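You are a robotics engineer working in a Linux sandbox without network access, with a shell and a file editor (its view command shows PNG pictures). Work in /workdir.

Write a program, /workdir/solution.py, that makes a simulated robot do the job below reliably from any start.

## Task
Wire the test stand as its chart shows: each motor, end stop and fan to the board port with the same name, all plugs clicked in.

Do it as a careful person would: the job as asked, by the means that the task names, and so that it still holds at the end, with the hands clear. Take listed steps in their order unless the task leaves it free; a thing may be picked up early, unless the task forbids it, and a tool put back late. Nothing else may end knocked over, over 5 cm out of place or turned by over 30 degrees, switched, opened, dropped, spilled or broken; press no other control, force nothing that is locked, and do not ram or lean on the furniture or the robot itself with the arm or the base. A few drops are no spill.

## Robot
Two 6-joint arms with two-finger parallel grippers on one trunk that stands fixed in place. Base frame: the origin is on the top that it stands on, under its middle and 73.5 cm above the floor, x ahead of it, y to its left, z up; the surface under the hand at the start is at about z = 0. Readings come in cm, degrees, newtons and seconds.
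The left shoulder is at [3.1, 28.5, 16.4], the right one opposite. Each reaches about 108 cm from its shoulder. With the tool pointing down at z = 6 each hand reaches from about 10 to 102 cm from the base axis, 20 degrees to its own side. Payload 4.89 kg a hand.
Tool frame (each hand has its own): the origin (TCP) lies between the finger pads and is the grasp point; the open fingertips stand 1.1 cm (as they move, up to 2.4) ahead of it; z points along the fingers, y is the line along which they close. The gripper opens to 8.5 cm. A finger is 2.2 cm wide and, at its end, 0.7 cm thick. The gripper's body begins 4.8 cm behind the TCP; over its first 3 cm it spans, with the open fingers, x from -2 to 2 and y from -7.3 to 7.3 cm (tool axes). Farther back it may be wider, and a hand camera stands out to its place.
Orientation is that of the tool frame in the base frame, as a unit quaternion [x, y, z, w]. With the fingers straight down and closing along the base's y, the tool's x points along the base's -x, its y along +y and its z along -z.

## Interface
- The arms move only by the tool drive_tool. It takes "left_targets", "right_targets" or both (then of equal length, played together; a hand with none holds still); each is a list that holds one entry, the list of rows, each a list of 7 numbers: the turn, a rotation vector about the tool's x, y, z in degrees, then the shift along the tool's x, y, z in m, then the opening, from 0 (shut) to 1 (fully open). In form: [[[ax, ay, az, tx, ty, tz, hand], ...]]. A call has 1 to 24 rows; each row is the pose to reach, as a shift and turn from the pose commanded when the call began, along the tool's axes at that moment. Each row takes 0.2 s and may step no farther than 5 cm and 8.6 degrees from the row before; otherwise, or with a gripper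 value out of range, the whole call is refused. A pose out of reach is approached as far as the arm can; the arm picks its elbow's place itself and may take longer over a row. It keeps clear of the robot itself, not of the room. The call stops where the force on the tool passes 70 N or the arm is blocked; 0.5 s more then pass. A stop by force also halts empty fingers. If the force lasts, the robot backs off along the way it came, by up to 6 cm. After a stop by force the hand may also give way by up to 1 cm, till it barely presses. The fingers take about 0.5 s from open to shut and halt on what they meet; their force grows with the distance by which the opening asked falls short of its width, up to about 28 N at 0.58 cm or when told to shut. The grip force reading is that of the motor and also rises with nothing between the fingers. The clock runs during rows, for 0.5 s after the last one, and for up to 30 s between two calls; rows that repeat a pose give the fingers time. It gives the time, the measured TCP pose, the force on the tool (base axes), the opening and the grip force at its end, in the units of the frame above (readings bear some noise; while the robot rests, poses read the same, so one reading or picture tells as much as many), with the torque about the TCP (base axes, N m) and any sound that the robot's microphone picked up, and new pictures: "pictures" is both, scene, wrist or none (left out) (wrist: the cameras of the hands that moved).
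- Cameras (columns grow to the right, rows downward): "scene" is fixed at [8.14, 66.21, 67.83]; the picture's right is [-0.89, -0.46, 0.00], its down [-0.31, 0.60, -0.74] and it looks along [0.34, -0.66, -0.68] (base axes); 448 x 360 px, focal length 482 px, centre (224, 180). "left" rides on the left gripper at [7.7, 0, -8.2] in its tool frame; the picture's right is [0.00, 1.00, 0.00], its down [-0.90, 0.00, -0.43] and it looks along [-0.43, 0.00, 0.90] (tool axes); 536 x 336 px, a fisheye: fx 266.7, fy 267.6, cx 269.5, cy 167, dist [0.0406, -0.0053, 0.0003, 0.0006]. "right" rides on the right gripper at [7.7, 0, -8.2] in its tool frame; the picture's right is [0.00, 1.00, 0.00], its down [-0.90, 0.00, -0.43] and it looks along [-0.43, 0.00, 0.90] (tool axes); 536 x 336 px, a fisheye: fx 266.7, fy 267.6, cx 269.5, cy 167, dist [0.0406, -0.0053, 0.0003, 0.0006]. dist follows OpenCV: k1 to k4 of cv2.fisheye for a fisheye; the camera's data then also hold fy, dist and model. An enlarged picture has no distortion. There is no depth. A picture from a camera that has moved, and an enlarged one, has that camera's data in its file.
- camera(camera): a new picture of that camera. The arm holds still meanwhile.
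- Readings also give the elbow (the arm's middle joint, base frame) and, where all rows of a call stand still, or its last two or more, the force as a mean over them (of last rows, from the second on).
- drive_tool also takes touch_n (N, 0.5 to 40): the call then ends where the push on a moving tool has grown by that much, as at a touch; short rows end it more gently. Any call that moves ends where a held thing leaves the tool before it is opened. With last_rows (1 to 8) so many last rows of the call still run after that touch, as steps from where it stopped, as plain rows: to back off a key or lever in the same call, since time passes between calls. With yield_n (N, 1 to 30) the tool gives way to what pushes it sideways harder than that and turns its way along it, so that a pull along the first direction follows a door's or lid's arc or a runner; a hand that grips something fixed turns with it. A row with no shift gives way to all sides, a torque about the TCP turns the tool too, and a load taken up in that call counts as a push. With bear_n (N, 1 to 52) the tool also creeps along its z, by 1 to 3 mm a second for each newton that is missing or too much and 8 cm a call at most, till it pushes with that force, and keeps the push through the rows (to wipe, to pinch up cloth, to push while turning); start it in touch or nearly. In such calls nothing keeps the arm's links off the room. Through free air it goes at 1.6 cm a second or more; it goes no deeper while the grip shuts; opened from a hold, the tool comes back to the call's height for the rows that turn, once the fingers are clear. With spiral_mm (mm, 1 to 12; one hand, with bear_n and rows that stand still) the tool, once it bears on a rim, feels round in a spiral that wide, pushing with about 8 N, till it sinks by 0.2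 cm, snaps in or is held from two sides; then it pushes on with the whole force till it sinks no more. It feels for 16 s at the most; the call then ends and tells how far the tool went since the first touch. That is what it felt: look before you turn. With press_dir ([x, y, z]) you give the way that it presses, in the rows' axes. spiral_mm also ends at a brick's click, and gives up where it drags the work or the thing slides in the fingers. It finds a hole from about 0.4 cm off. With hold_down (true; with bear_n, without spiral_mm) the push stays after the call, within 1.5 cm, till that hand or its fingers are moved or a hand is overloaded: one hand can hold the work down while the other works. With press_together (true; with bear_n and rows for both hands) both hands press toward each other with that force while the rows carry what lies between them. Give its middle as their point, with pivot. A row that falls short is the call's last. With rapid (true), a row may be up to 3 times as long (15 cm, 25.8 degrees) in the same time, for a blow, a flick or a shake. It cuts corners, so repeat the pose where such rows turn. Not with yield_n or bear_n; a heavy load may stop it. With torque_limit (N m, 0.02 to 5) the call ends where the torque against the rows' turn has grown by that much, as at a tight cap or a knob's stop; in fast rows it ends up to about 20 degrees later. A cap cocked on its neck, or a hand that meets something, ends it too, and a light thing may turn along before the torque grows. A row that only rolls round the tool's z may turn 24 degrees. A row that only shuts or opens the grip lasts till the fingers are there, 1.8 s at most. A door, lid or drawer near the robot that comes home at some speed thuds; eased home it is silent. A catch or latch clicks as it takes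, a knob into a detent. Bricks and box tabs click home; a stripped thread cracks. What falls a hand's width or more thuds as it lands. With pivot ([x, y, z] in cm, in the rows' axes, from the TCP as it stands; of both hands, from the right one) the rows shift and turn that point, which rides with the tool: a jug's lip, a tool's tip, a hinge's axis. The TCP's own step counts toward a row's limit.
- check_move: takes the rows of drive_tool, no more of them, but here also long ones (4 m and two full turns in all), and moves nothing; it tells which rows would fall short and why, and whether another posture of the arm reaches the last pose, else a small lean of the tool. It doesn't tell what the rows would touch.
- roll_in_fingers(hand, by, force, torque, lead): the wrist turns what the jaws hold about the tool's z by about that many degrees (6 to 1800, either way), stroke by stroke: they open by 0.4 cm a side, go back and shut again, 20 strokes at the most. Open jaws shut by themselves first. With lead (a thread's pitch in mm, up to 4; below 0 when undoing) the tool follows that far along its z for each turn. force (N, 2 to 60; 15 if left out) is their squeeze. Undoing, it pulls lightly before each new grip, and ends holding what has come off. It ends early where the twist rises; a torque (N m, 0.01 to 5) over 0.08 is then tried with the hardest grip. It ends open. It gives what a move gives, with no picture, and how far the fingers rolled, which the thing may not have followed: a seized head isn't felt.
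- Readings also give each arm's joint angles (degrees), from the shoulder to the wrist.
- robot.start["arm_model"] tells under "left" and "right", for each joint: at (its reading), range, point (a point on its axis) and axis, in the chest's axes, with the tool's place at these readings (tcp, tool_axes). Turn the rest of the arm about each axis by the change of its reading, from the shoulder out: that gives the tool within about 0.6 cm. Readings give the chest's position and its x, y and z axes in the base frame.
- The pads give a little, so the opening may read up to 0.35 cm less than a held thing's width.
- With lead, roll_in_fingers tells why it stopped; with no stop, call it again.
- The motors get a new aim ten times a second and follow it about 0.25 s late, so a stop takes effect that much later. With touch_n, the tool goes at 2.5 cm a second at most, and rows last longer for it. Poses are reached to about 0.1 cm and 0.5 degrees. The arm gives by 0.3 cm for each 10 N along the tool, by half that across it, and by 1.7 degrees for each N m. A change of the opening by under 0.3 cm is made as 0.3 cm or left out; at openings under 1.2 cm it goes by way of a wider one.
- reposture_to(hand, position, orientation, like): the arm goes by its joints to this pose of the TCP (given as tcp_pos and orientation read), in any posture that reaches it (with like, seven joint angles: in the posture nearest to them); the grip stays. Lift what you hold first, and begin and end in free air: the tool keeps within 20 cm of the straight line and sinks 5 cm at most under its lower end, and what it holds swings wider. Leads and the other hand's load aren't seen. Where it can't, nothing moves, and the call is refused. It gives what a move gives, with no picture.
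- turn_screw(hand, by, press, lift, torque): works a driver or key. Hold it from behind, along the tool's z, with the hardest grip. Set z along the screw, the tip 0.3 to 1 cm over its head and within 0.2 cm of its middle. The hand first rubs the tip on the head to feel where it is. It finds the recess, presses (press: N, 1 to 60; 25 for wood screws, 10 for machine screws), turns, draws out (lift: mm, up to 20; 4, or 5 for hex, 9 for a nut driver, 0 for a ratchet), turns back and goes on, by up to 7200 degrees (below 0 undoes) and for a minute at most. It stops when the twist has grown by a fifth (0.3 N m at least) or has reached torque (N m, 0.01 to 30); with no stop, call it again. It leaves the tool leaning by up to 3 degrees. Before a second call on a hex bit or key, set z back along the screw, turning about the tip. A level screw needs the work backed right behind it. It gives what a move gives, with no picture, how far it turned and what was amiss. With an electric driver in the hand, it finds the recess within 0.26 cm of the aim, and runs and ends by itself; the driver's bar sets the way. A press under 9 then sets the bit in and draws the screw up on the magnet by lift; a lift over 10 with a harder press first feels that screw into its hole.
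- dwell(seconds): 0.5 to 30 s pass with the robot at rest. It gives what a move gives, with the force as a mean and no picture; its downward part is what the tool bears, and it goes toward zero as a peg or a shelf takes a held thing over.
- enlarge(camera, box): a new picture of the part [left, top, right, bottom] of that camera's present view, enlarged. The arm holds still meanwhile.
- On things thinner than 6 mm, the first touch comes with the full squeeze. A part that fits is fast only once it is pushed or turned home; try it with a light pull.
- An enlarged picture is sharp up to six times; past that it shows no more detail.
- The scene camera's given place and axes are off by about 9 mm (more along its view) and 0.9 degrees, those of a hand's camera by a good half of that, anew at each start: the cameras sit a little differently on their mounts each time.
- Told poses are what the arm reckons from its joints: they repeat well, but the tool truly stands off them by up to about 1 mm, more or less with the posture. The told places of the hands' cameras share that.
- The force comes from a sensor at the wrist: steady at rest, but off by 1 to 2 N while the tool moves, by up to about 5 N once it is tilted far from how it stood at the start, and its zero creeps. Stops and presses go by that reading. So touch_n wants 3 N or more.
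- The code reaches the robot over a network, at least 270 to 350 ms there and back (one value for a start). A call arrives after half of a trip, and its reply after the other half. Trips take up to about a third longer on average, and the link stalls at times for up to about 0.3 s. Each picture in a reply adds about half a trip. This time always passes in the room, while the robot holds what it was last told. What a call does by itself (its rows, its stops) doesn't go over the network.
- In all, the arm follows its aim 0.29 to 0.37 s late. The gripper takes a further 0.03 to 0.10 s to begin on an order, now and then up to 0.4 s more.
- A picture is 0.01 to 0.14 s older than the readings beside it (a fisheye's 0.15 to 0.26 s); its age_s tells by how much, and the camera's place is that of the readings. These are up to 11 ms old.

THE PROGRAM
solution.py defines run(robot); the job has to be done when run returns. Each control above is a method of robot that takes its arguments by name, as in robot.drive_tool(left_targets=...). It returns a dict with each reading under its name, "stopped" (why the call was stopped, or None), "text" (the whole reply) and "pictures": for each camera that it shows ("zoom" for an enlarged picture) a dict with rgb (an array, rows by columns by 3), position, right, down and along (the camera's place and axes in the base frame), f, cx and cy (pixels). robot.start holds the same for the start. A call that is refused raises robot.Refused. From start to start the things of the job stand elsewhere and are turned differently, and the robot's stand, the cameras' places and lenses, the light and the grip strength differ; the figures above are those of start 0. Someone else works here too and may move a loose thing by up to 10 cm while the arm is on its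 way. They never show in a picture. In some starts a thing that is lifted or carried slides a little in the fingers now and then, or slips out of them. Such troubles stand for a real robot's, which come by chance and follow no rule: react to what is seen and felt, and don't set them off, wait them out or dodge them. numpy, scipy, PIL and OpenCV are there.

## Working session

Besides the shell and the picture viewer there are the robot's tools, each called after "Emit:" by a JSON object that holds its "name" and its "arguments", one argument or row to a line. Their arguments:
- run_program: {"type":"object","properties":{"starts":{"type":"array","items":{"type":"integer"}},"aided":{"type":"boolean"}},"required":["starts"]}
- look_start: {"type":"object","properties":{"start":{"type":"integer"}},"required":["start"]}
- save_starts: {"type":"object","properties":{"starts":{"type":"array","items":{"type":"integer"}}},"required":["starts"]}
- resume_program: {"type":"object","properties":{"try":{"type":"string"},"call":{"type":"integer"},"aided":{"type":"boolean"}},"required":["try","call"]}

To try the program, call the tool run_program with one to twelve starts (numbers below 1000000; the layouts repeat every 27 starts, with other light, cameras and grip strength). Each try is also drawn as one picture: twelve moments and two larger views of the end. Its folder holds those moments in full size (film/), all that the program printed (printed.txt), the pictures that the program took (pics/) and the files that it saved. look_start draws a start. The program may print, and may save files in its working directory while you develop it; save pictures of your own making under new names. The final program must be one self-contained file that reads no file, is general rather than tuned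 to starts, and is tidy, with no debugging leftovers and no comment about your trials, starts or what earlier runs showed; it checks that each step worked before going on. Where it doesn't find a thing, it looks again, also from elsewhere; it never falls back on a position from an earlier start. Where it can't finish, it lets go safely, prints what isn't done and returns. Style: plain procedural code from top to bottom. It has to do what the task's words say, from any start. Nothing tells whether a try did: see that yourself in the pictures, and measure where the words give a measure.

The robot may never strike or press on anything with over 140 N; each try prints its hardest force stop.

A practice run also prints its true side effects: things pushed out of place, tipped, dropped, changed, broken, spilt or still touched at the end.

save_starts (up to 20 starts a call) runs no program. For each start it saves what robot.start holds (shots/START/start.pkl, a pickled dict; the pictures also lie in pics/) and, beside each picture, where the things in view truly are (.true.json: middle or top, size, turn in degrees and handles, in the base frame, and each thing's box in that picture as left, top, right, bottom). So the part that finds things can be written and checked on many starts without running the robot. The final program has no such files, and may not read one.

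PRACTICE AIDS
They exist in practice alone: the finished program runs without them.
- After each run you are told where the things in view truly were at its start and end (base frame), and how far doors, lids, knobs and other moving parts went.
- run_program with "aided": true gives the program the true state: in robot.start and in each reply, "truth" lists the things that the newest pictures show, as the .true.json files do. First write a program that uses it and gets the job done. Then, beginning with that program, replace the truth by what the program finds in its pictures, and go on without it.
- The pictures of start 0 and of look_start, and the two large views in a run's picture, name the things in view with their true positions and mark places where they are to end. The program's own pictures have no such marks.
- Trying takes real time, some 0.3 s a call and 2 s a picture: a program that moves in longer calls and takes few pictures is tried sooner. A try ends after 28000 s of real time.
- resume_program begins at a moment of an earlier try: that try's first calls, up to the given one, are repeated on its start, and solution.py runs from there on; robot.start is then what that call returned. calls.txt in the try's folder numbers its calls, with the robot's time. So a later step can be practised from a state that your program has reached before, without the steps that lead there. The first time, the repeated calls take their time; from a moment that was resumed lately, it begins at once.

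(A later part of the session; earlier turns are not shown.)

```bash
cd /workdir; ls; ls dev; wc -l dev/p*.py
```

```text
__pycache__
dev
pics
runs
shots
solution.py
start0
v
base0.py
build.sh
cal009.pkl
crop.py
dbg.py
firsts.txt
geo.py
lg.py
mont.py
p1.py
p2.py
p2_old.py
p2b.py
p3.py
p4.py
p4_015.py
p4_old.py
sm.py
surv.py
t1.py
t10.py
t11.py
t12.py
t13.py
t14.py
t15.py
t2.py
t3.py
t4.py
t5.py
t6.py
t7.py
t8.py
t9.py
x1.py
x2.py
x_ba.npy
  255 dev/p1.py
  187 dev/p2.py
  163 dev/p2_old.py
   64 dev/p2b.py
  174 dev/p3.py
  502 dev/p4.py
  329 dev/p4_015.py
  212 dev/p4_old.py
 1886 total
```

```bash
cd /workdir/dev; cat p1.py p2.py
```

```text
"""Wires the test stand: every lead from its bracket to the board port of the same name.

Lengths are in cm. The stand's frame has x into its face, y to the left and its origin on
the top, under the middle of the face. A plug's frame has its origin in the middle of the
body and x towards the nose.
"""
import itertools

import cv2
import numpy as np
from scipy import ndimage
from scipy.spatial import ConvexHull, cKDTree
from scipy.spatial.transform import Rotation

SIDE = {"left": 1, "right": -1}

# The chart, and the ports from left to right.
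CHART = {"HEAD FAN": "red", "X STOP": "yellow", "X": "black", "Y": "black",
         "Z": "black", "E": "black", "Y STOP": "yellow", "PART FAN": "red"}
BOARD_Y = [11.2, 8.0, 4.8, 1.6, -1.6, -4.8, -8.0, -11.2]
BRACKET_Y = [30.4, 25.8, 21.2, 16.4, -16.4, -21.2, -25.8, -30.4]
PORTS = list(zip(BOARD_Y + BRACKET_Y, 2 * list(CHART.values())))
MATE = dict(zip(BOARD_Y + BRACKET_Y, BRACKET_Y + BOARD_Y))
PORT_Z = 3.0
RIM_WIDTH = {"red": 0.83, "yellow": 1.07, "black": 1.31}
RIM_HEIGHT = 0.71
LABEL_WIDTH, LABEL_HEIGHT, LABEL_Z = 2.72, 1.63, 5.1

# The leads.
COLOURS = ("black", "red", "yellow")
BODY = np.array([1.0, 0.7, 0.6])
NOSE_WIDTH = {"red": 0.68, "yellow": 0.92, "black": 1.16}
NOSE_HEIGHT = 0.56
NOSE_END = 1.8
COLLAR_END = -1.4
CORD_RADIUS = 0.18
CORD_LENGTH = 32.0
BOW_DEPTH = 14.5

# The hands.
FULL_OPENING = 8.5
FINGERTIP = 2.35
FINGER_WIDTH, FINGER_THICKNESS = 2.2, 0.7
CAMERA_PLACE = np.array([7.7, 0.0, -8.2])
CAMERA_AXIS = np.array([-0.429, 0.0, 0.903])
LEAN = 14.0
STAND_OFF = 1.3
STIFFNESS = 28.0
UP = np.array([0.0, 0.0, 1.0])


# ---------------------------------------------------------------- geometry

def turn(axis, degrees):
    return Rotation.from_euler(axis, degrees, degrees=True).as_matrix()


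def spin(vector):
    return Rotation.from_rotvec(vector).as_matrix()


def unit(v):
    return v / (np.linalg.norm(v, axis=-1, keepdims=True) + 1e-12)


def ramp(v, low, high):
    return np.clip((v - low) / (high - low), 0.0, 1.0)


def wrap(degrees):
    return (degrees + 180.0) % 360.0 - 180.0


def heading(axes):
    return float(np.degrees(np.arctan2(axes[1, 0], axes[0, 0])))


def tool_axes(yaw=0.0, lean=0.0, roll=0.0):
    """Fingers down, then rolled, leant back from the heading and turned to it."""
    return turn("z", yaw) @ turn("x", roll) @ turn("y", 180.0 - lean)


def grid_search(score, centre, spans, steps):
    """The best point of a grid round the centre, and its score."""
    ticks = [c + step * np.arange(-round(span / step), round(span / step) + 1) for c, span, step in zip(centre, spans, steps)]
    points = np.stack(np.meshgrid(*ticks), -1).reshape(-1, len(centre))
    scores = np.concatenate([score(part) for part in np.array_split(points, len(points) // 4000 + 1)])
    return points[scores.argmax()], scores.max()


def robust_fit(residuals, start, spread, noise, centre=None):
    """One linearised fit that discounts outliers, with a normal prior of the given spread."""
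    centre = start if centre is None else centre
    first = residuals(start)
    slopes = np.array([(residuals(start + 1e-3 * s * e) - first) / 1e-3
                       for s, e in zip(spread, np.eye(len(start)))]).T
    step = np.zeros(len(start))
    for width in (20, 10, 5, 3, 2, 2, 2, 2):
        weight = 1 / (noise ** 2 + ((first + slopes @ step) / width) ** 2)
        normal = slopes.T @ (slopes * weight[:, None]) + np.eye(len(start))
        step = -np.linalg.solve(normal, slopes.T @ (weight * first) + (start - centre) / spread)
    return start + step * spread


# ---------------------------------------------------------------- cameras

def camera(picture):
    """A picture with its camera, in the base frame as the robot tells it."""
    u, _, v = np.linalg.svd(np.array([picture["right"], picture["down"], picture["along"]]).T)
    return {"rgb": picture["rgb"], "place": np.array(picture["position"], float), "axes": u @ v,
            "focal": np.array([picture["f"], picture.get("fy", picture["f"])]),
            "centre": np.array([picture["cx"], picture["cy"]]) - 0.5,
            "dist": picture.get("dist") if picture.get("model") == "fisheye" else None}


def remount(cam, error):
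    """The camera shifted and turned along its own axes."""
    return dict(cam, place=cam["place"] + cam["axes"] @ error[:3], axes=cam["axes"] @ spin(error[3:]))


def seen_from(cam, origin, axes):
    """The camera in another frame."""
    return dict(cam, place=(cam["place"] - origin) @ axes, axes=axes.T @ cam["axes"])


def project(cam, points):
    q = (points - cam["place"]) @ cam["axes"]
    if cam["dist"] is None:
        flat = q[..., :2] / np.maximum(q[..., 2:], 1e-3)
    else:
        angle = np.arctan2(np.linalg.norm(q[..., :2], axis=-1, keepdims=True), q[..., 2:])
        flat = unit(q[..., :2]) * angle * np.polyval([*cam["dist"][::-1], 1.0], angle ** 2)
    return cam["centre"] + cam["focal"] * flat


def in_picture(cam, pixels, margin=1):
    size = np.array(cam["rgb"].shape[1::-1])
    return ((pixels >= margin) & (pixels <= size - 1 - margin)).all(-1)


def sample(image, pixels):
    """Values of an image at an array of (column, row)."""
    count = pixels.size // 2
    rows = np.resize(pixels.astype(np.float32), (count // 1000 + 1, 1000, 2))
    values = cv2.remap(image, rows, None, cv2.INTER_LINEAR, borderMode=cv2.BORDER_REPLICATE)
    return values.reshape(-1, *image.shape[2:])[:count].reshape(pixels.shape[:-1] + image.shape[2:])


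def brightness(cam):
    grey = cv2.cvtColor(cam["rgb"].astype(np.float32), cv2.COLOR_RGB2GRAY)
    return cv2.GaussianBlur(grey, (0, 0), 0.7)


def find_edges(cam, image, points, along, outward, reach, least, ridge=0.0):
    """Looks across a model's edges for a fall in the image, or for a light line of half width `ridge`.

    Gives the pixels found, the directions searched and which of them are sound.
    """
    pixels = project(cam, points)
    tangent = unit(project(cam, points + 0.01 * along) - pixels)
    normal = tangent[:, ::-1] * [-1, 1]
    normal *= np.sign(((project(cam, points + 0.01 * outward) - pixels) * normal).sum(1, keepdims=True))
    gap = int(round(2 * ridge)) if ridge else 2
    offsets = np.arange(-int(2 * reach) - gap, int(2 * reach) + gap + 1) / 2
    line = pixels[:, None] + offsets[:, None] * normal[:, None]
    profile = np.mean([sample(image, line + k * tangent[:, None]) for k in range(-2, 3)], 0)
    inner, outer = profile[:, :-2 * gap], profile[:, 2 * gap:]
    score = profile[:, gap:-gap] - np.maximum(inner, outer) if ridge else inner - outer
    offsets = offsets[gap:-gap]
    best = (score * np.exp(-0.5 * (offsets / reach) ** 2)).argmax(1).clip(1, len(offsets) - 2)
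    before, peak, after = (score[np.arange(len(best)), best + k] for k in (-1, 0, 1))
    shift = offsets[best] + (0.25 * (after - before) / np.maximum(2 * peak - before - after, 1e-6)).clip(-1, 1)
    sound = (peak > least) & (abs(shift) < reach - 0.5) & in_picture(cam, line).all(1)
    return pixels + shift[:, None] * normal, normal, sound


# ---------------------------------------------------------------- the stand

def face_outlines(rectangles, count):
    """Points on the sides of rectangles (y, z, width, height) in the face, with their directions."""
    points, along, outward = [], [], []
    for (y, z, width, height), sign, t in itertools.product(rectangles, (1, -1), np.linspace(-0.75, 0.75, count)):
        points += [[0, y + sign * width / 2, z + t * height / 2], [0, y + t * width / 2, z + sign * height / 2]]
        along += [[0, 0, 1], [0, 1, 0]]
        outward += [[0, sign, 0], [0, 0, sign]]
    return np.array(points, float), np.array(along, float), np.array(outward, float)


def label_outlines(ys, count=7):
    return face_outlines([(y, LABEL_Z, LABEL_WIDTH, LABEL_HEIGHT) for y in ys], count)


def locate_stand(cams):
    """Rough (x, y, z, yaw) of the stand from its orange brackets and green board, or None."""
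    brackets = np.array([[0, y + d, 3.0] for y in BRACKET_Y for d in (-1.5, 1.5)]
                        + [[x, y + d, 6.3] for y in BRACKET_Y[2:6] for d in (-1.5, 0, 1.5) for x in (0.5, 1.7)])
    beside = np.array([[0.5, y, z] for y in (-33.6, -13.2, 13.2, 33.6) for z in (3.0, 6.3)]
                      + [[x, y, z] for y in BRACKET_Y[2:6] for x, z in ((-0.6, 0.3), (3.0, 7.0))])
    board = np.array([[x, y, 6.5] for x in (1.0, 4.5) for y in np.arange(-11, 12, 2)])
    marks = []
    for cam in cams:
        r, g, b = cv2.GaussianBlur(cam["rgb"].astype(np.float32) + 4, (0, 0), 1).transpose(2, 0, 1)
        marks.append((ramp(r / g, 1.6, 2.4) * ramp(g / b, 1.1, 1.5), ramp(g / r, 1.05, 1.4)))

    def score(poses):
        total = 0
        for points, mark, weight in ((brackets, 0, 1.0), (beside, 0, -0.8), (board, 1, 0.4)):
            world = poses[:, None, :3] + points @ turn("z", poses[:, 3:]).transpose(0, 2, 1)
            total += weight * np.mean([sample(m[mark], project(cam, world)) for cam, m in zip(cams, marks)], (0, 2))
        return total

    stand, _ = grid_search(score, [45, 0, 0, 0], [14, 24, 0, 12], [0.5, 0.8, 1, 2])
    stand, quality = grid_search(score, stand, [1.5, 1.5, 0, 3], [0.15, 0.15, 1, 0.5])
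    return stand if quality > 0.5 else None


def label_offset(cam, image):
    """By how much the labels in a picture stand off their expected places."""
    points, _, outward = label_outlines(BOARD_Y + BRACKET_Y, 2)
    shown = in_picture(cam, project(cam, points), 20)
    points, outward = points[shown], outward[shown]
    ways = np.array([unit(points.mean(0) - cam["place"]), [0, 1, 0], UP])

    def score(steps):
        inner, outer = (sample(image, project(cam, (steps @ ways)[:, None] + points + d * outward)) for d in (-0.14, 0.14))
        return np.clip(inner - outer, -0.3, 0.3).mean(1)

    return grid_search(score, [0, 0, 0], [2.4, 1.5, 2.4], [0.4, 0.1, 0.1])[0] @ ways


def calibrate(cams, stand):
    """Fits the stand's pose and the camera's mounting error to the labels in several pictures.

    Gives both, with the share of the labels' edges that agree.
    """
    points, along, outward = label_outlines(BOARD_Y + BRACKET_Y)
    images = [np.log(brightness(cam) + 10) for cam in cams]
    spread = np.array([2, 2, 0.03, 3] + 3 * [0.5] + 3 * [0.01] + len(cams) * (3 * [0.004] + 3 * [0.0001]))
    x = centre = np.r_[stand, np.zeros(len(spread) - 4)]

    def views(x):
        return [seen_from(remount(cam, x[4:10] + x[10 + 6 * i:16 + 6 * i]), x[:3], turn("z", x[3]))
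                for i, cam in enumerate(cams)]

    def residuals(x):
        return np.concatenate([((project(cam, points[sound]) - pixels[sound]) * normal[sound]).sum(1)
                               for cam, (pixels, normal, sound) in zip(views(x), found)])

    for reach in (6, 5, 3, 3):
        found = [find_edges(cam, image, points + (label_offset(cam, image) if reach == 6 else 0), along, outward, reach, 0.08)
                 for cam, image in zip(views(x), images)]
        x = robust_fit(residuals, x, spread, 0.5, centre)
    shown = sum(in_picture(cam, project(cam, points), 5).sum() for cam in views(x))
    return x[:4], x[4:10], (abs(residuals(x)) < 1).sum() / max(shown, 1)



# ---------------------------------------------------------------- the top and what lies on it

def colour_maps(rgb, bare):
    """How black, red, yellow, white and unlike the top each pixel is; `bare` marks where the top may show."""
    logs = np.log(cv2.GaussianBlur(rgb.astype(np.float32), (0, 0), 0.7) + 6)
    tones = np.dstack([logs[..., :2].mean(2), logs[..., 0] - logs[..., 1], logs[..., 1] - logs[..., 2]])
    top = np.median(tones[bare], 0)
    for size, darker in ((8, 0.9), (3.5, 0.45), (1.6, 0.3)):
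        off = tones - top
        weight = (bare & (off[..., 0] > -darker) & (abs(off[..., 1:]) < 0.2).all(2)).astype(np.float32)
        small = cv2.resize(np.dstack([off * weight[..., None], weight]), None, fx=0.125, fy=0.125, interpolation=cv2.INTER_AREA)
        small = cv2.GaussianBlur(small, (0, 0), size)
        top = top + cv2.resize(small[..., :3] / (small[..., 3:] + 0.02), tones.shape[1::-1])
    light, red, yellow = (tones - top).transpose(2, 0, 1)
    maps = {"red": ramp(red, 0.15, 0.75),
            "yellow": ramp(yellow, 0.15, 0.7) * ramp(red, 0.45, 0.2),
            "black": ramp(light + 0.5 * np.minimum(red + yellow, 0), -0.45, -1.1) * ramp(light, -0.15, -0.4)
            * ramp(red, 0.35, 0.1) * ramp(yellow, 0.3, 0.1),
            "white": ramp(yellow + red, -0.08, -0.35) * ramp(light, -0.55, -0.2)}
    maps["thing"] = np.max(list(maps.values()), 0)
    return maps


def overhead(cams, low, high, pixel, hidden=lambda ground: False):
    """Pictures from one place, joined into a view straight down on the top between two corners."""
    place = cams[0]["place"]
    xs, ys = (np.arange(a, b, pixel) for a, b in zip(low, high))
    ground = np.stack(np.meshgrid(xs, ys, [0.0], indexing="ij"), -1)[:, :, 0]
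    maps, unseen = {}, np.ones(ground.shape[:2], bool)
    for cam in cams:
        pixels = project(cam, ground)
        shown = in_picture(cam, pixels, 3) & np.logical_not(hidden(ground))
        shown[:4] = False
        rgb = sample(cv2.GaussianBlur(cam["rgb"].astype(np.float32), (0, 0), 0.5), pixels)
        for name, values in colour_maps(rgb, shown & (ground[..., 0] < -1)).items():
            maps[name] = np.where(shown & unseen, values, maps.get(name, 0))
        unseen &= ~shown
    maps = {name: cv2.GaussianBlur(values.astype(np.float32), (0, 0), 0.07 / pixel)
            for name, values in dict(maps, unseen=unseen).items()}
    return {"maps": maps, "ground": ground, "pixel": pixel, "place": place, "dist": None,
            "axes": np.array([[0, 1, 0], [1, 0, 0], [0, 0, -1.0]]),
            "focal": place[2] / pixel, "centre": (place[1::-1] - [ys[0], xs[0]]) / pixel}


def shows(view, name, points):
    return sample(view["maps"][name], project(view, points))


def lattice(xs, ys, zs):
    """Points indexed by height first."""
    return np.array([[[x, y, z] for x in xs for y in ys] for z in zs], float)


def placed(poses, points):
    """Points of a plug that lies flat at each (x, y, yaw)."""
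    poses = np.atleast_2d(poses)
    origins = np.c_[poses[:, :2], np.full(len(poses), BODY[2])]
    turned = np.einsum("nij,...j->n...i", turn("z", poses[:, 2:]), points)
    return turned + origins.reshape(-1, *[1] * (points.ndim - 1), 3)


def plug_score(view, colour, poses):
    """How well a plug fits at each (x, y, yaw); about 1 at best."""
    half, length, tall = NOSE_WIDTH[colour] / 2, np.linspace(-0.8, 0.8, 5), (-0.45, 0.45)
    terms = ((colour, 0.40, lattice(length, (-0.55, 0, 0.55), tall)),
             (colour, 0.10, lattice((-0.88, 0.88), (-0.45, 0, 0.45), tall)),
             (colour, -0.30, lattice(length, (-0.87, 0.87), tall)),
             (colour, -0.08, lattice((-1.2,), (-0.6, 0.6), tall)),
             (colour, -0.10, lattice((1.15,), (-0.2, 0, 0.2), (0.3, 0.55))),
             ("black", 0.10, lattice((-1.22,), (-0.25, 0, 0.25), (0.2,))),
             ("white", 0.30, lattice((1.2, 1.42, 1.65), (-0.18, 0, 0.18), (0.25,))),
             ("white", 0.10, lattice((1.2, 1.42, 1.65), (0.12 - half, half - 0.12), (0.25,))),
             ("white", -0.10, lattice((1.25, 1.6), (-half - 0.17, half + 0.17), (-0.2, 0.25))),
             ("white", -0.10, lattice((0.8, 2.0), (-0.2, 0, 0.2), (-0.2, 0.4))))
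    return sum(weight * shows(view, name, placed(poses, points)).min(1).mean(1) for name, weight, points in terms)


def fit_plug(view, colour, pose, reach):
    def score(poses):
        return plug_score(view, colour, poses)

    pose, _ = grid_search(score, pose, [reach, reach, 20], [0.1, 0.1, 5])
    pose, quality = grid_search(score, pose, [0.09, 0.09, 6], [0.03, 0.03, 1.5])
    return np.array([*pose[:2], wrap(pose[2])]), quality


def find_plugs(view, colour):
    """Poses of the loose plugs of a colour."""
    every = max(int(0.25 / view["pixel"]), 1)
    spots = view["ground"][::every, ::every] + BODY[2] * UP
    body, around, nose = (sample(cv2.GaussianBlur(view["maps"][name], (0, 0), size / view["pixel"]), project(view, spots))
                          for name, size in ((colour, 0.4), (colour, 1.5), ("white", 0.2)))
    spots = spots[(body > 0.5) & (around < 0.65) & (ndimage.maximum_filter(nose, 17) > 0.2) & (spots[..., 0] < -0.9)]
    poses = np.array([[*spot[:2], yaw] for spot in spots for yaw in range(-180, 180, 15)]).reshape(-1, 3)
    scores = plug_score(view, colour, poses) if len(poses) else np.zeros(0)
    plugs = []
    while len(poses) and scores.max() > 0.35:
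        pose, quality = fit_plug(view, colour, poses[scores.argmax()], 0.3)
        if quality > 0.45 and all(np.linalg.norm(pose[:2] - other[:2]) > 1.25 for other in plugs):
            plugs.append(pose)
        scores[np.linalg.norm(poses[:, :2] - poses[scores.argmax(), :2], axis=1) < 0.9] = 0
    return plugs


def cord_start(view, pose, height=BODY[2]):
    """Where a plug's cord appears to begin on the top, and the plug's heading there."""
    ends = placed(pose, np.array([[COLLAR_END, 0, height - BODY[2]], [0, 0, height - BODY[2]]]))[0] - view["place"]
    start, middle = view["place"] + ends * (CORD_RADIUS - view["place"][2]) / ends[:, 2:]
    return np.array([*start[:2], np.arctan2(*(middle - start)[1::-1])])


def trace_cord(view, colour, start, ends):
    """Follows a cord for its length. Gives (cost, path) to each of the ends, and last to anywhere."""
    step, bends = 0.5, np.radians([0, -5, 5, -11, 11, -19, 19, -32, 32])
    maps = view["maps"]
    credit = np.max([0.8 * ramp(maps[colour], 0.05, 0.4) + 0.2 * maps[colour], 0.55 * maps["unseen"], 0.6 * maps["thing"]], 0)
    paths = np.array([[[*start[:2], CORD_RADIUS]]] * len(bends))
    angles, costs = start[2] + np.pi + bends, bends ** 2
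    best = [(np.inf, None)] * (len(ends) + 1)
    for count in range(1, int((CORD_LENGTH + 4) / step)):
        parent = np.repeat(np.arange(len(paths)), len(bends))
        angles = (angles[:, None] + bends).ravel()
        points = paths[parent, -1] + step * np.c_[np.cos(angles), np.sin(angles), 0 * angles]
        gain = sample(credit, project(view, points)) * (points[:, 0] < 0.5)
        costs = (costs[:, None] + 2.5 * bends ** 2).ravel() + 1 - gain
        order = np.argsort(costs)
        coarse = np.where(gain > 0.62, 1.0, 2.5)[:, None]
        cells = (np.round(np.c_[points[:, :2] / 0.2, angles / 0.12] / coarse) * coarse)[order] @ [1e8, 1e4, 1]
        keep = order[np.sort(np.unique(cells, return_index=True)[1])[:900]]
        paths, angles, costs = np.concatenate([paths[parent[keep]], points[keep, None]], 1), angles[keep], costs[keep]
        misfit = 0.4 * (count * step - CORD_LENGTH) ** 2
        for k, end in enumerate(ends):
            total = costs + misfit + 6 * ((paths[:, -1, :2] - end[:2]) ** 2).sum(1) + 12 * (1 - np.cos(angles - end[2]))
            if total.min() < best[k][0]:
                best[k] = (total.min(), paths[total.argmin()])
        if count == int(CORD_LENGTH / step):
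            best[-1] = (costs[0], paths[0])
    return best


def bow(port):
    """The curve in which a lead lies between a port and its mate."""
    angles = np.linspace(0, np.pi, 65)
    ys = (port + MATE[port]) / 2 + (port - MATE[port]) / 2 * np.cos(angles)
    return np.c_[-1.5 - (BOW_DEPTH - 1.5) * np.sin(angles), ys, np.full(len(ys), CORD_RADIUS)]


def cord_end(path):
    """The pose of a plug that would sit at the start of a cord's path."""
    way = unit(path[0, :2] - path[3, :2])
    return np.array([*(path[0, :2] - COLLAR_END * way), np.degrees(np.arctan2(way[1], way[0]))])


def find_leads(view, plugged):
    """The leads in view, each with its colour, the path of its cord, and its two ends in the path's order.

    An end has the port that it is in, or the pose of its loose plug, and whether that was seen or only guessed.
    """
    leads = []
    for colour in COLOURS:
        ports = [y for y, kind in PORTS if kind == colour and y in plugged]
        loose = [pose for pose in find_plugs(view, colour)
                 if all(pose[0] < -3 or abs(pose[1] - cord_start(view, (-1, y, 0), PORT_Z)[1]) > 1.0 for y in ports)]
        ends = [{"port": y, "pose": None, "seen": True} for y in ports] + [{"port": None, "pose": pose, "seen": True} for pose in loose]
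        starts = [cord_start(view, (-BODY[0], y, 0), PORT_Z) for y in ports] + [cord_start(view, pose) for pose in loose]
        traces = [trace_cord(view, colour, start, starts) for start in starts]
        free, pairs = set(range(len(ends))), []
        for i, j in itertools.permutations(free, 2):
            first, second = (MATE.get(ends[k]["port"]) for k in (i, j))
            if first in plugged and first == ends[j]["port"]:
                pairs.append((traces[i][j][0] - 1e6, i, j))
            elif first not in plugged and second not in plugged and None in (first, second):
                pairs.append((traces[i][j][0], i, j))
        for cost, i, j in sorted(pairs):
            if cost < 30 and {i, j} <= free:
                free -= {i, j}
                path = traces[i][j][1] if traces[i][j][0] < 40 else bow(ends[i]["port"])
                leads.append({"colour": colour, "path": path, "ends": (ends[i], ends[j])})
        for i in sorted(free, key=lambda i: (ends[i]["port"] is None, traces[i][-1][0])):
            cost, path = traces[i][-1]
            shared = [(cKDTree(lead["path"]).query(path)[0] < 0.5).mean() for lead in leads if lead["colour"] == colour]
            if ends[i]["port"] is None and (cost > 35 or sum(shared) > 0.5):
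                continue
            leads.append({"colour": colour, "path": path, "ends": (ends[i], {"port": None, "pose": cord_end(path[::-1]), "seen": False})})
    return leads
```

```bash
cd /workdir/dev; cat p2b.py p3.py
```

```text
# ---------------------------------------------------------------- the plug in the hand

def edge_maps(cam):
    """How strongly each pixel is a level edge, an upright edge, and the far edge of something white."""
    logs = np.log(cv2.GaussianBlur(cam["rgb"].astype(np.float32), (0, 0), 1.2) + 12)
    down = cv2.GaussianBlur(cv2.Sobel(logs, cv2.CV_32F, 0, 1) / 8, (0, 1), 4)
    right = cv2.GaussianBlur(cv2.Sobel(logs, cv2.CV_32F, 1, 0) / 8, (1, 0), 0, sigmaY=3)
    return [s / (s + 0.03) for s in (np.linalg.norm(down, axis=2), np.linalg.norm(right, axis=2), np.maximum(-down[..., 2], 0))]


def held_score(cam, maps, colour, poses):
    """How well the edges of a plug, seen from behind and above, fit at each (x, y, z, pitch)."""
    level, upright, white = maps
    half, pitches = NOSE_WIDTH[colour] / 2, turn("y", poses[:, 3:]).transpose(0, 2, 1)

    def pixels(xs, ys, zs):
        return project(cam, poses[:, None, :3] + lattice(xs, ys, zs).reshape(-1, 3) @ pitches)

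    front, tip = pixels([0.965], (-0.55, -0.25, 0, 0.25, 0.55), [0.6]), pixels([NOSE_END], (0.12 - half, 0, half - 0.12), [0.28])
    body = ((level, 1.0, pixels([-0.935], (-0.56, -0.5, 0.5, 0.56), [-0.6])),
            (level, 0.8, pixels([-0.99], (-0.5, -0.25, 0, 0.25, 0.5), [0.6])),
            (level, 1.2, front),
            (level, 0.5, pixels([COLLAR_END], (-0.27, 0.27), [-0.4])),
            (level, 0.5, pixels([-1.0], (-0.2, 0, 0.2), [0.49])),
            (upright, 0.6, pixels([-1.25], (-0.4, 0.4), (-0.15, 0, 0.15))),
            (upright, 0.8, pixels((-0.7, -0.3, 0.1, 0.5), (-0.7, 0.7), [0.55])))
    nose = ((white, 1.0, tip), (upright, 0.6, pixels((1.55, 1.7), (-half, half), [0.28])))
    body, nose = (sum(weight * sample(image, points).mean(1) for image, weight, points in terms) for terms in (body, nose))
    shown = ramp(tip[..., 1].mean(1) - front[..., 1].mean(1), 2, 6)
    return (body + shown * nose + (1 - shown) * 0.17 * body) / 7


def fit_held(cam, colour, centre):
    """The (x, y, z, pitch) of the plug between the fingers, and how well it fits.

    The picture tells little along the line of sight, so the plug's x is kept near the one given.
    """
    maps = edge_maps(cam)
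    ways = np.array([[0, 0, 1, 0], [0, 1, 0, 0], [0, 0, 0, 1], [*unit(centre - cam["place"]), 0]])

    def score(steps):
        offsets = steps @ ways
        return held_score(cam, maps, colour, offsets + [*centre, 0]) - 0.015 * np.log1p((offsets / [0.1, 0.4, 0.5, 20]) ** 2).sum(1)

    step, _ = grid_search(score, [0, 0, 6, 0], [1.1, 0.36, 30, 0], [0.035, 0.03, 2, 1])
    step, _ = grid_search(score, step, [0.06, 0.03, 4, 0.6], [0.02, 0.015, 1, 0.075])
    pose = step @ ways + [*centre, 0]
    return pose, held_score(cam, maps, colour, pose[None])[0]


def fit_port(cam, colour, port):
    """The middle of a port's light rim, and how well it shows."""
    blue = np.log(cv2.GaussianBlur(cam["rgb"][..., 2].astype(np.float32), (0, 0), 1.0) + 12)
    points, _, outward = face_outlines([(port, PORT_Z, RIM_WIDTH[colour], RIM_HEIGHT)], 7)

    def score(steps):
        rim, inner, outer = (sample(blue, project(cam, steps[:, None] + points + d * outward)) for d in (0, -0.08, 0.08))
        return np.tanh(np.maximum(rim - np.maximum(inner, outer), 0) / 0.4).mean(1)

    step, _ = grid_search(score, [0, 0, 0], [0, 0.5, 0.5], [1, 0.02, 0.02])
    step, quality = grid_search(score, step, [0, 0.02, 0.02], [1, 0.005, 0.005])
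    return step + [0, port, PORT_Z], quality


# ---------------------------------------------------------------- the hands

def new_hand(robot, name):
    hand = {"robot": robot, "name": name, "side": SIDE[name], "reading": robot.start,
            "origin": np.zeros(3), "axes": np.eye(3), "mount": np.zeros(6), "opening": FULL_OPENING,
            "parked": False, "measured": False, "sounds": ""}
    hand["aim"] = tool_pose(hand)
    hand["camera"] = seen_from(camera(robot.start["pictures"][name]), *hand["aim"])
    return hand


def read(hand, name):
    return hand["reading"][f"{hand['name']}_{name}"]


def tool_pose(hand):
    """Place and axes of the tool in the stand's frame."""
    axes = Rotation.from_quat(read(hand, "orientation")).as_matrix()
    return (read(hand, "tcp_pos") - hand["origin"]) @ hand["axes"], hand["axes"].T @ axes


def force(hand):
    return read(hand, "ft_force") @ hand["axes"]


def heard(hand, sound):
    """Whether a sound has come since it was last asked for."""
    sounds, hand["sounds"] = hand["sounds"], hand["sounds"].replace(sound, "")
    return sound in sounds


def in_base_frame(hand, points):
    return hand["origin"][:2] + points[..., :2] @ hand["axes"][:2, :2].T


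def set_frame(hand, stand):
    hand["origin"], hand["axes"] = stand[:3], turn("z", stand[3])
    hand["aim"] = tool_pose(hand)


def move(hand, *stops, opening=None, pace=4.5, **options):
    """Drives the tool through (place, axes) stops, `pace` cm to a row. False if it was stopped or fell short."""
    hand["opening"] = hand["opening"] if opening is None else opening
    poses = [hand["aim"]]
    for place, axes in stops:
        start, start_axes = poses[-1]
        swing = Rotation.from_matrix(start_axes.T @ axes).as_rotvec()
        count = int(max(np.linalg.norm(place - start) / pace, np.degrees(np.linalg.norm(swing)) / min(8, 3 * pace))) + 1
        poses += [(start + t * (place - start), start_axes @ spin(t * swing)) for t in np.arange(1, count + 1) / count]
    poses = poses[1:] + poses[-1:]
    while poses:
        start, start_axes = hand["aim"]
        swings = Rotation.from_matrix([start_axes.T @ axes for _, axes in poses[:24]]).as_rotvec(degrees=True)
        count = int(np.argmax(np.r_[np.linalg.norm(swings, axis=1) > 90, True]))
        rows = [[*swing, *((place - start) @ start_axes / 100), hand["opening"] / FULL_OPENING]
                for swing, (place, _) in zip(swings[:count], poses)]
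        hand["reading"] = hand["robot"].drive_tool(**{hand["name"] + "_targets": [np.array(rows).tolist()]}, **options)
        hand["sounds"] += hand["reading"].get("heard", "")
        hand["aim"], poses = poses[count - 1], poses[count:]
        short = np.linalg.norm(tool_pose(hand)[0] - hand["aim"][0]) - np.linalg.norm(force(hand)) / 15
        if hand["reading"]["stopped"] or short > (3.0 if poses else 0.6):
            hand["aim"] = tool_pose(hand)
            return False
    return True


def shift(hand, step, **options):
    place, axes = hand["aim"]
    return move(hand, (place + step, axes), **options)


def trim(hand, place, axes):
    """Takes out what is left between a pose in free air and the one measured."""
    for _ in range(3):
        now, now_axes = hand["aim"] = tool_pose(hand)
        if np.linalg.norm(now - place) < 0.035 and abs(now_axes - axes).max() < 0.008:
            break
        move(hand, (place, axes), pace=1.0)
    hand["aim"] = place, axes


def viewpoint(point, distance, axes):
    """The tool's pose from which its camera looks at a point."""
    return point - axes @ (CAMERA_PLACE + distance * CAMERA_AXIS), axes


def enlarged(hand, column, row, size):
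    box = [int(v) for v in (column - size / 2, row - size / 2, column + size / 2, row + size / 2)]
    return camera(hand["robot"].enlarge(camera=hand["name"], box=box)["pictures"]["zoom"])


def look(hand, column, row, size):
    """An enlarged picture, with the calibrated camera in the stand's frame."""
    return seen_from(remount(enlarged(hand, column, row, size), hand["mount"]), hand["origin"], hand["axes"])


def look_at(hand, point, size):
    place, axes = tool_pose(hand)
    column, row = project(hand["camera"], (point - place) @ axes)
    height, width = hand["camera"]["rgb"].shape[:2]
    return look(hand, np.clip(column, size / 2, width - size / 2), np.clip(row, size / 2, height - size / 2), size)


def rise(hand, height):
    place, axes = hand["aim"]
    return np.array([*place[:2], max(place[2], height)]), axes


def turning(hand, pose):
    """Stops on the way to a pose, so that the wrist doesn't turn through its far side."""
    start, end = (wrap(heading(axes) + 180) for _, axes in (hand["aim"], pose))
    halfway = (rise(hand, 14)[0] + pose[0]) / 2, tool_axes((start + end) / 2)
    return [halfway, pose] if abs(end - start) > 150 else [pose]


def swung(hand, degrees):
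    """A high pose with the arm swung outwards about its base."""
    side = hand["side"]
    base = np.array([*hand["robot"].start["arm_model"][hand["name"]]["point"][0][:2], 45.0])
    place = base + turn("z", side * degrees) @ [36, -13 * side, 0]
    return (place - hand["origin"]) @ hand["axes"], hand["axes"].T @ tool_axes(side * degrees)


def park(hand):
    if not hand["parked"]:
        move(hand, rise(hand, 30), *[swung(hand, degrees) for degrees in range(0, 161, 20)], opening=FULL_OPENING)
        hand["parked"] = True


def unpark(hand):
    if hand["parked"]:
        move(hand, *[swung(hand, degrees) for degrees in range(140, -1, -20)])
        hand["parked"] = False


def in_reach(hand, *stops):
    start, start_axes = hand["aim"]
    rows = [[*Rotation.from_matrix(start_axes.T @ axes).as_rotvec(degrees=True), *((place - start) @ start_axes / 100), 0.3]
            for place, axes in stops]
    return "every row is in reach" in hand["robot"].check_move(**{hand["name"] + "_targets": [np.array(rows).tolist()]})["text"]


# ---------------------------------------------------------------- getting to know the stand

def find_stand(hand):
    """Rough pose of the stand in the base frame, or None."""
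    for x, lean in ((35, -5), (31, 5), (40, -5)):
        cams = []
        for y in (14, -14):
            move(hand, rise(hand, 38), (np.array([x, y * hand["side"], 38.0]), tool_axes(0, lean)))
            cams.append(camera(hand["robot"].camera(camera=hand["name"])["pictures"][hand["name"]]))
        stand = locate_stand(cams)
        if stand is not None:
            return stand
    return None


def measure_stand(hand, stand):
    """Looks at the labels from several sides to learn where the stand and the hand's camera truly are."""
    side = -hand["side"]
    set_frame(hand, stand)
    for further in (0, 3, -2):
        cams = []
        for y, yaw, lean, roll in ((14, 0, 30, 0), (8, -40, 22, 0), (16, 0, 2, -24), (23, 40, 22, 0), (14, 10, 12, 20)):
            move(hand, viewpoint(np.array([0, y * side, 4.0]), 24 + further, tool_axes(yaw * side, lean, roll * side)))
            cams.append(enlarged(hand, 269, 130, 200))
        found, mount, agreeing = calibrate(cams, stand)
        if agreeing > 0.8:
            hand["mount"], hand["measured"] = mount, True
            set_frame(hand, found)
            return True
    return False
```

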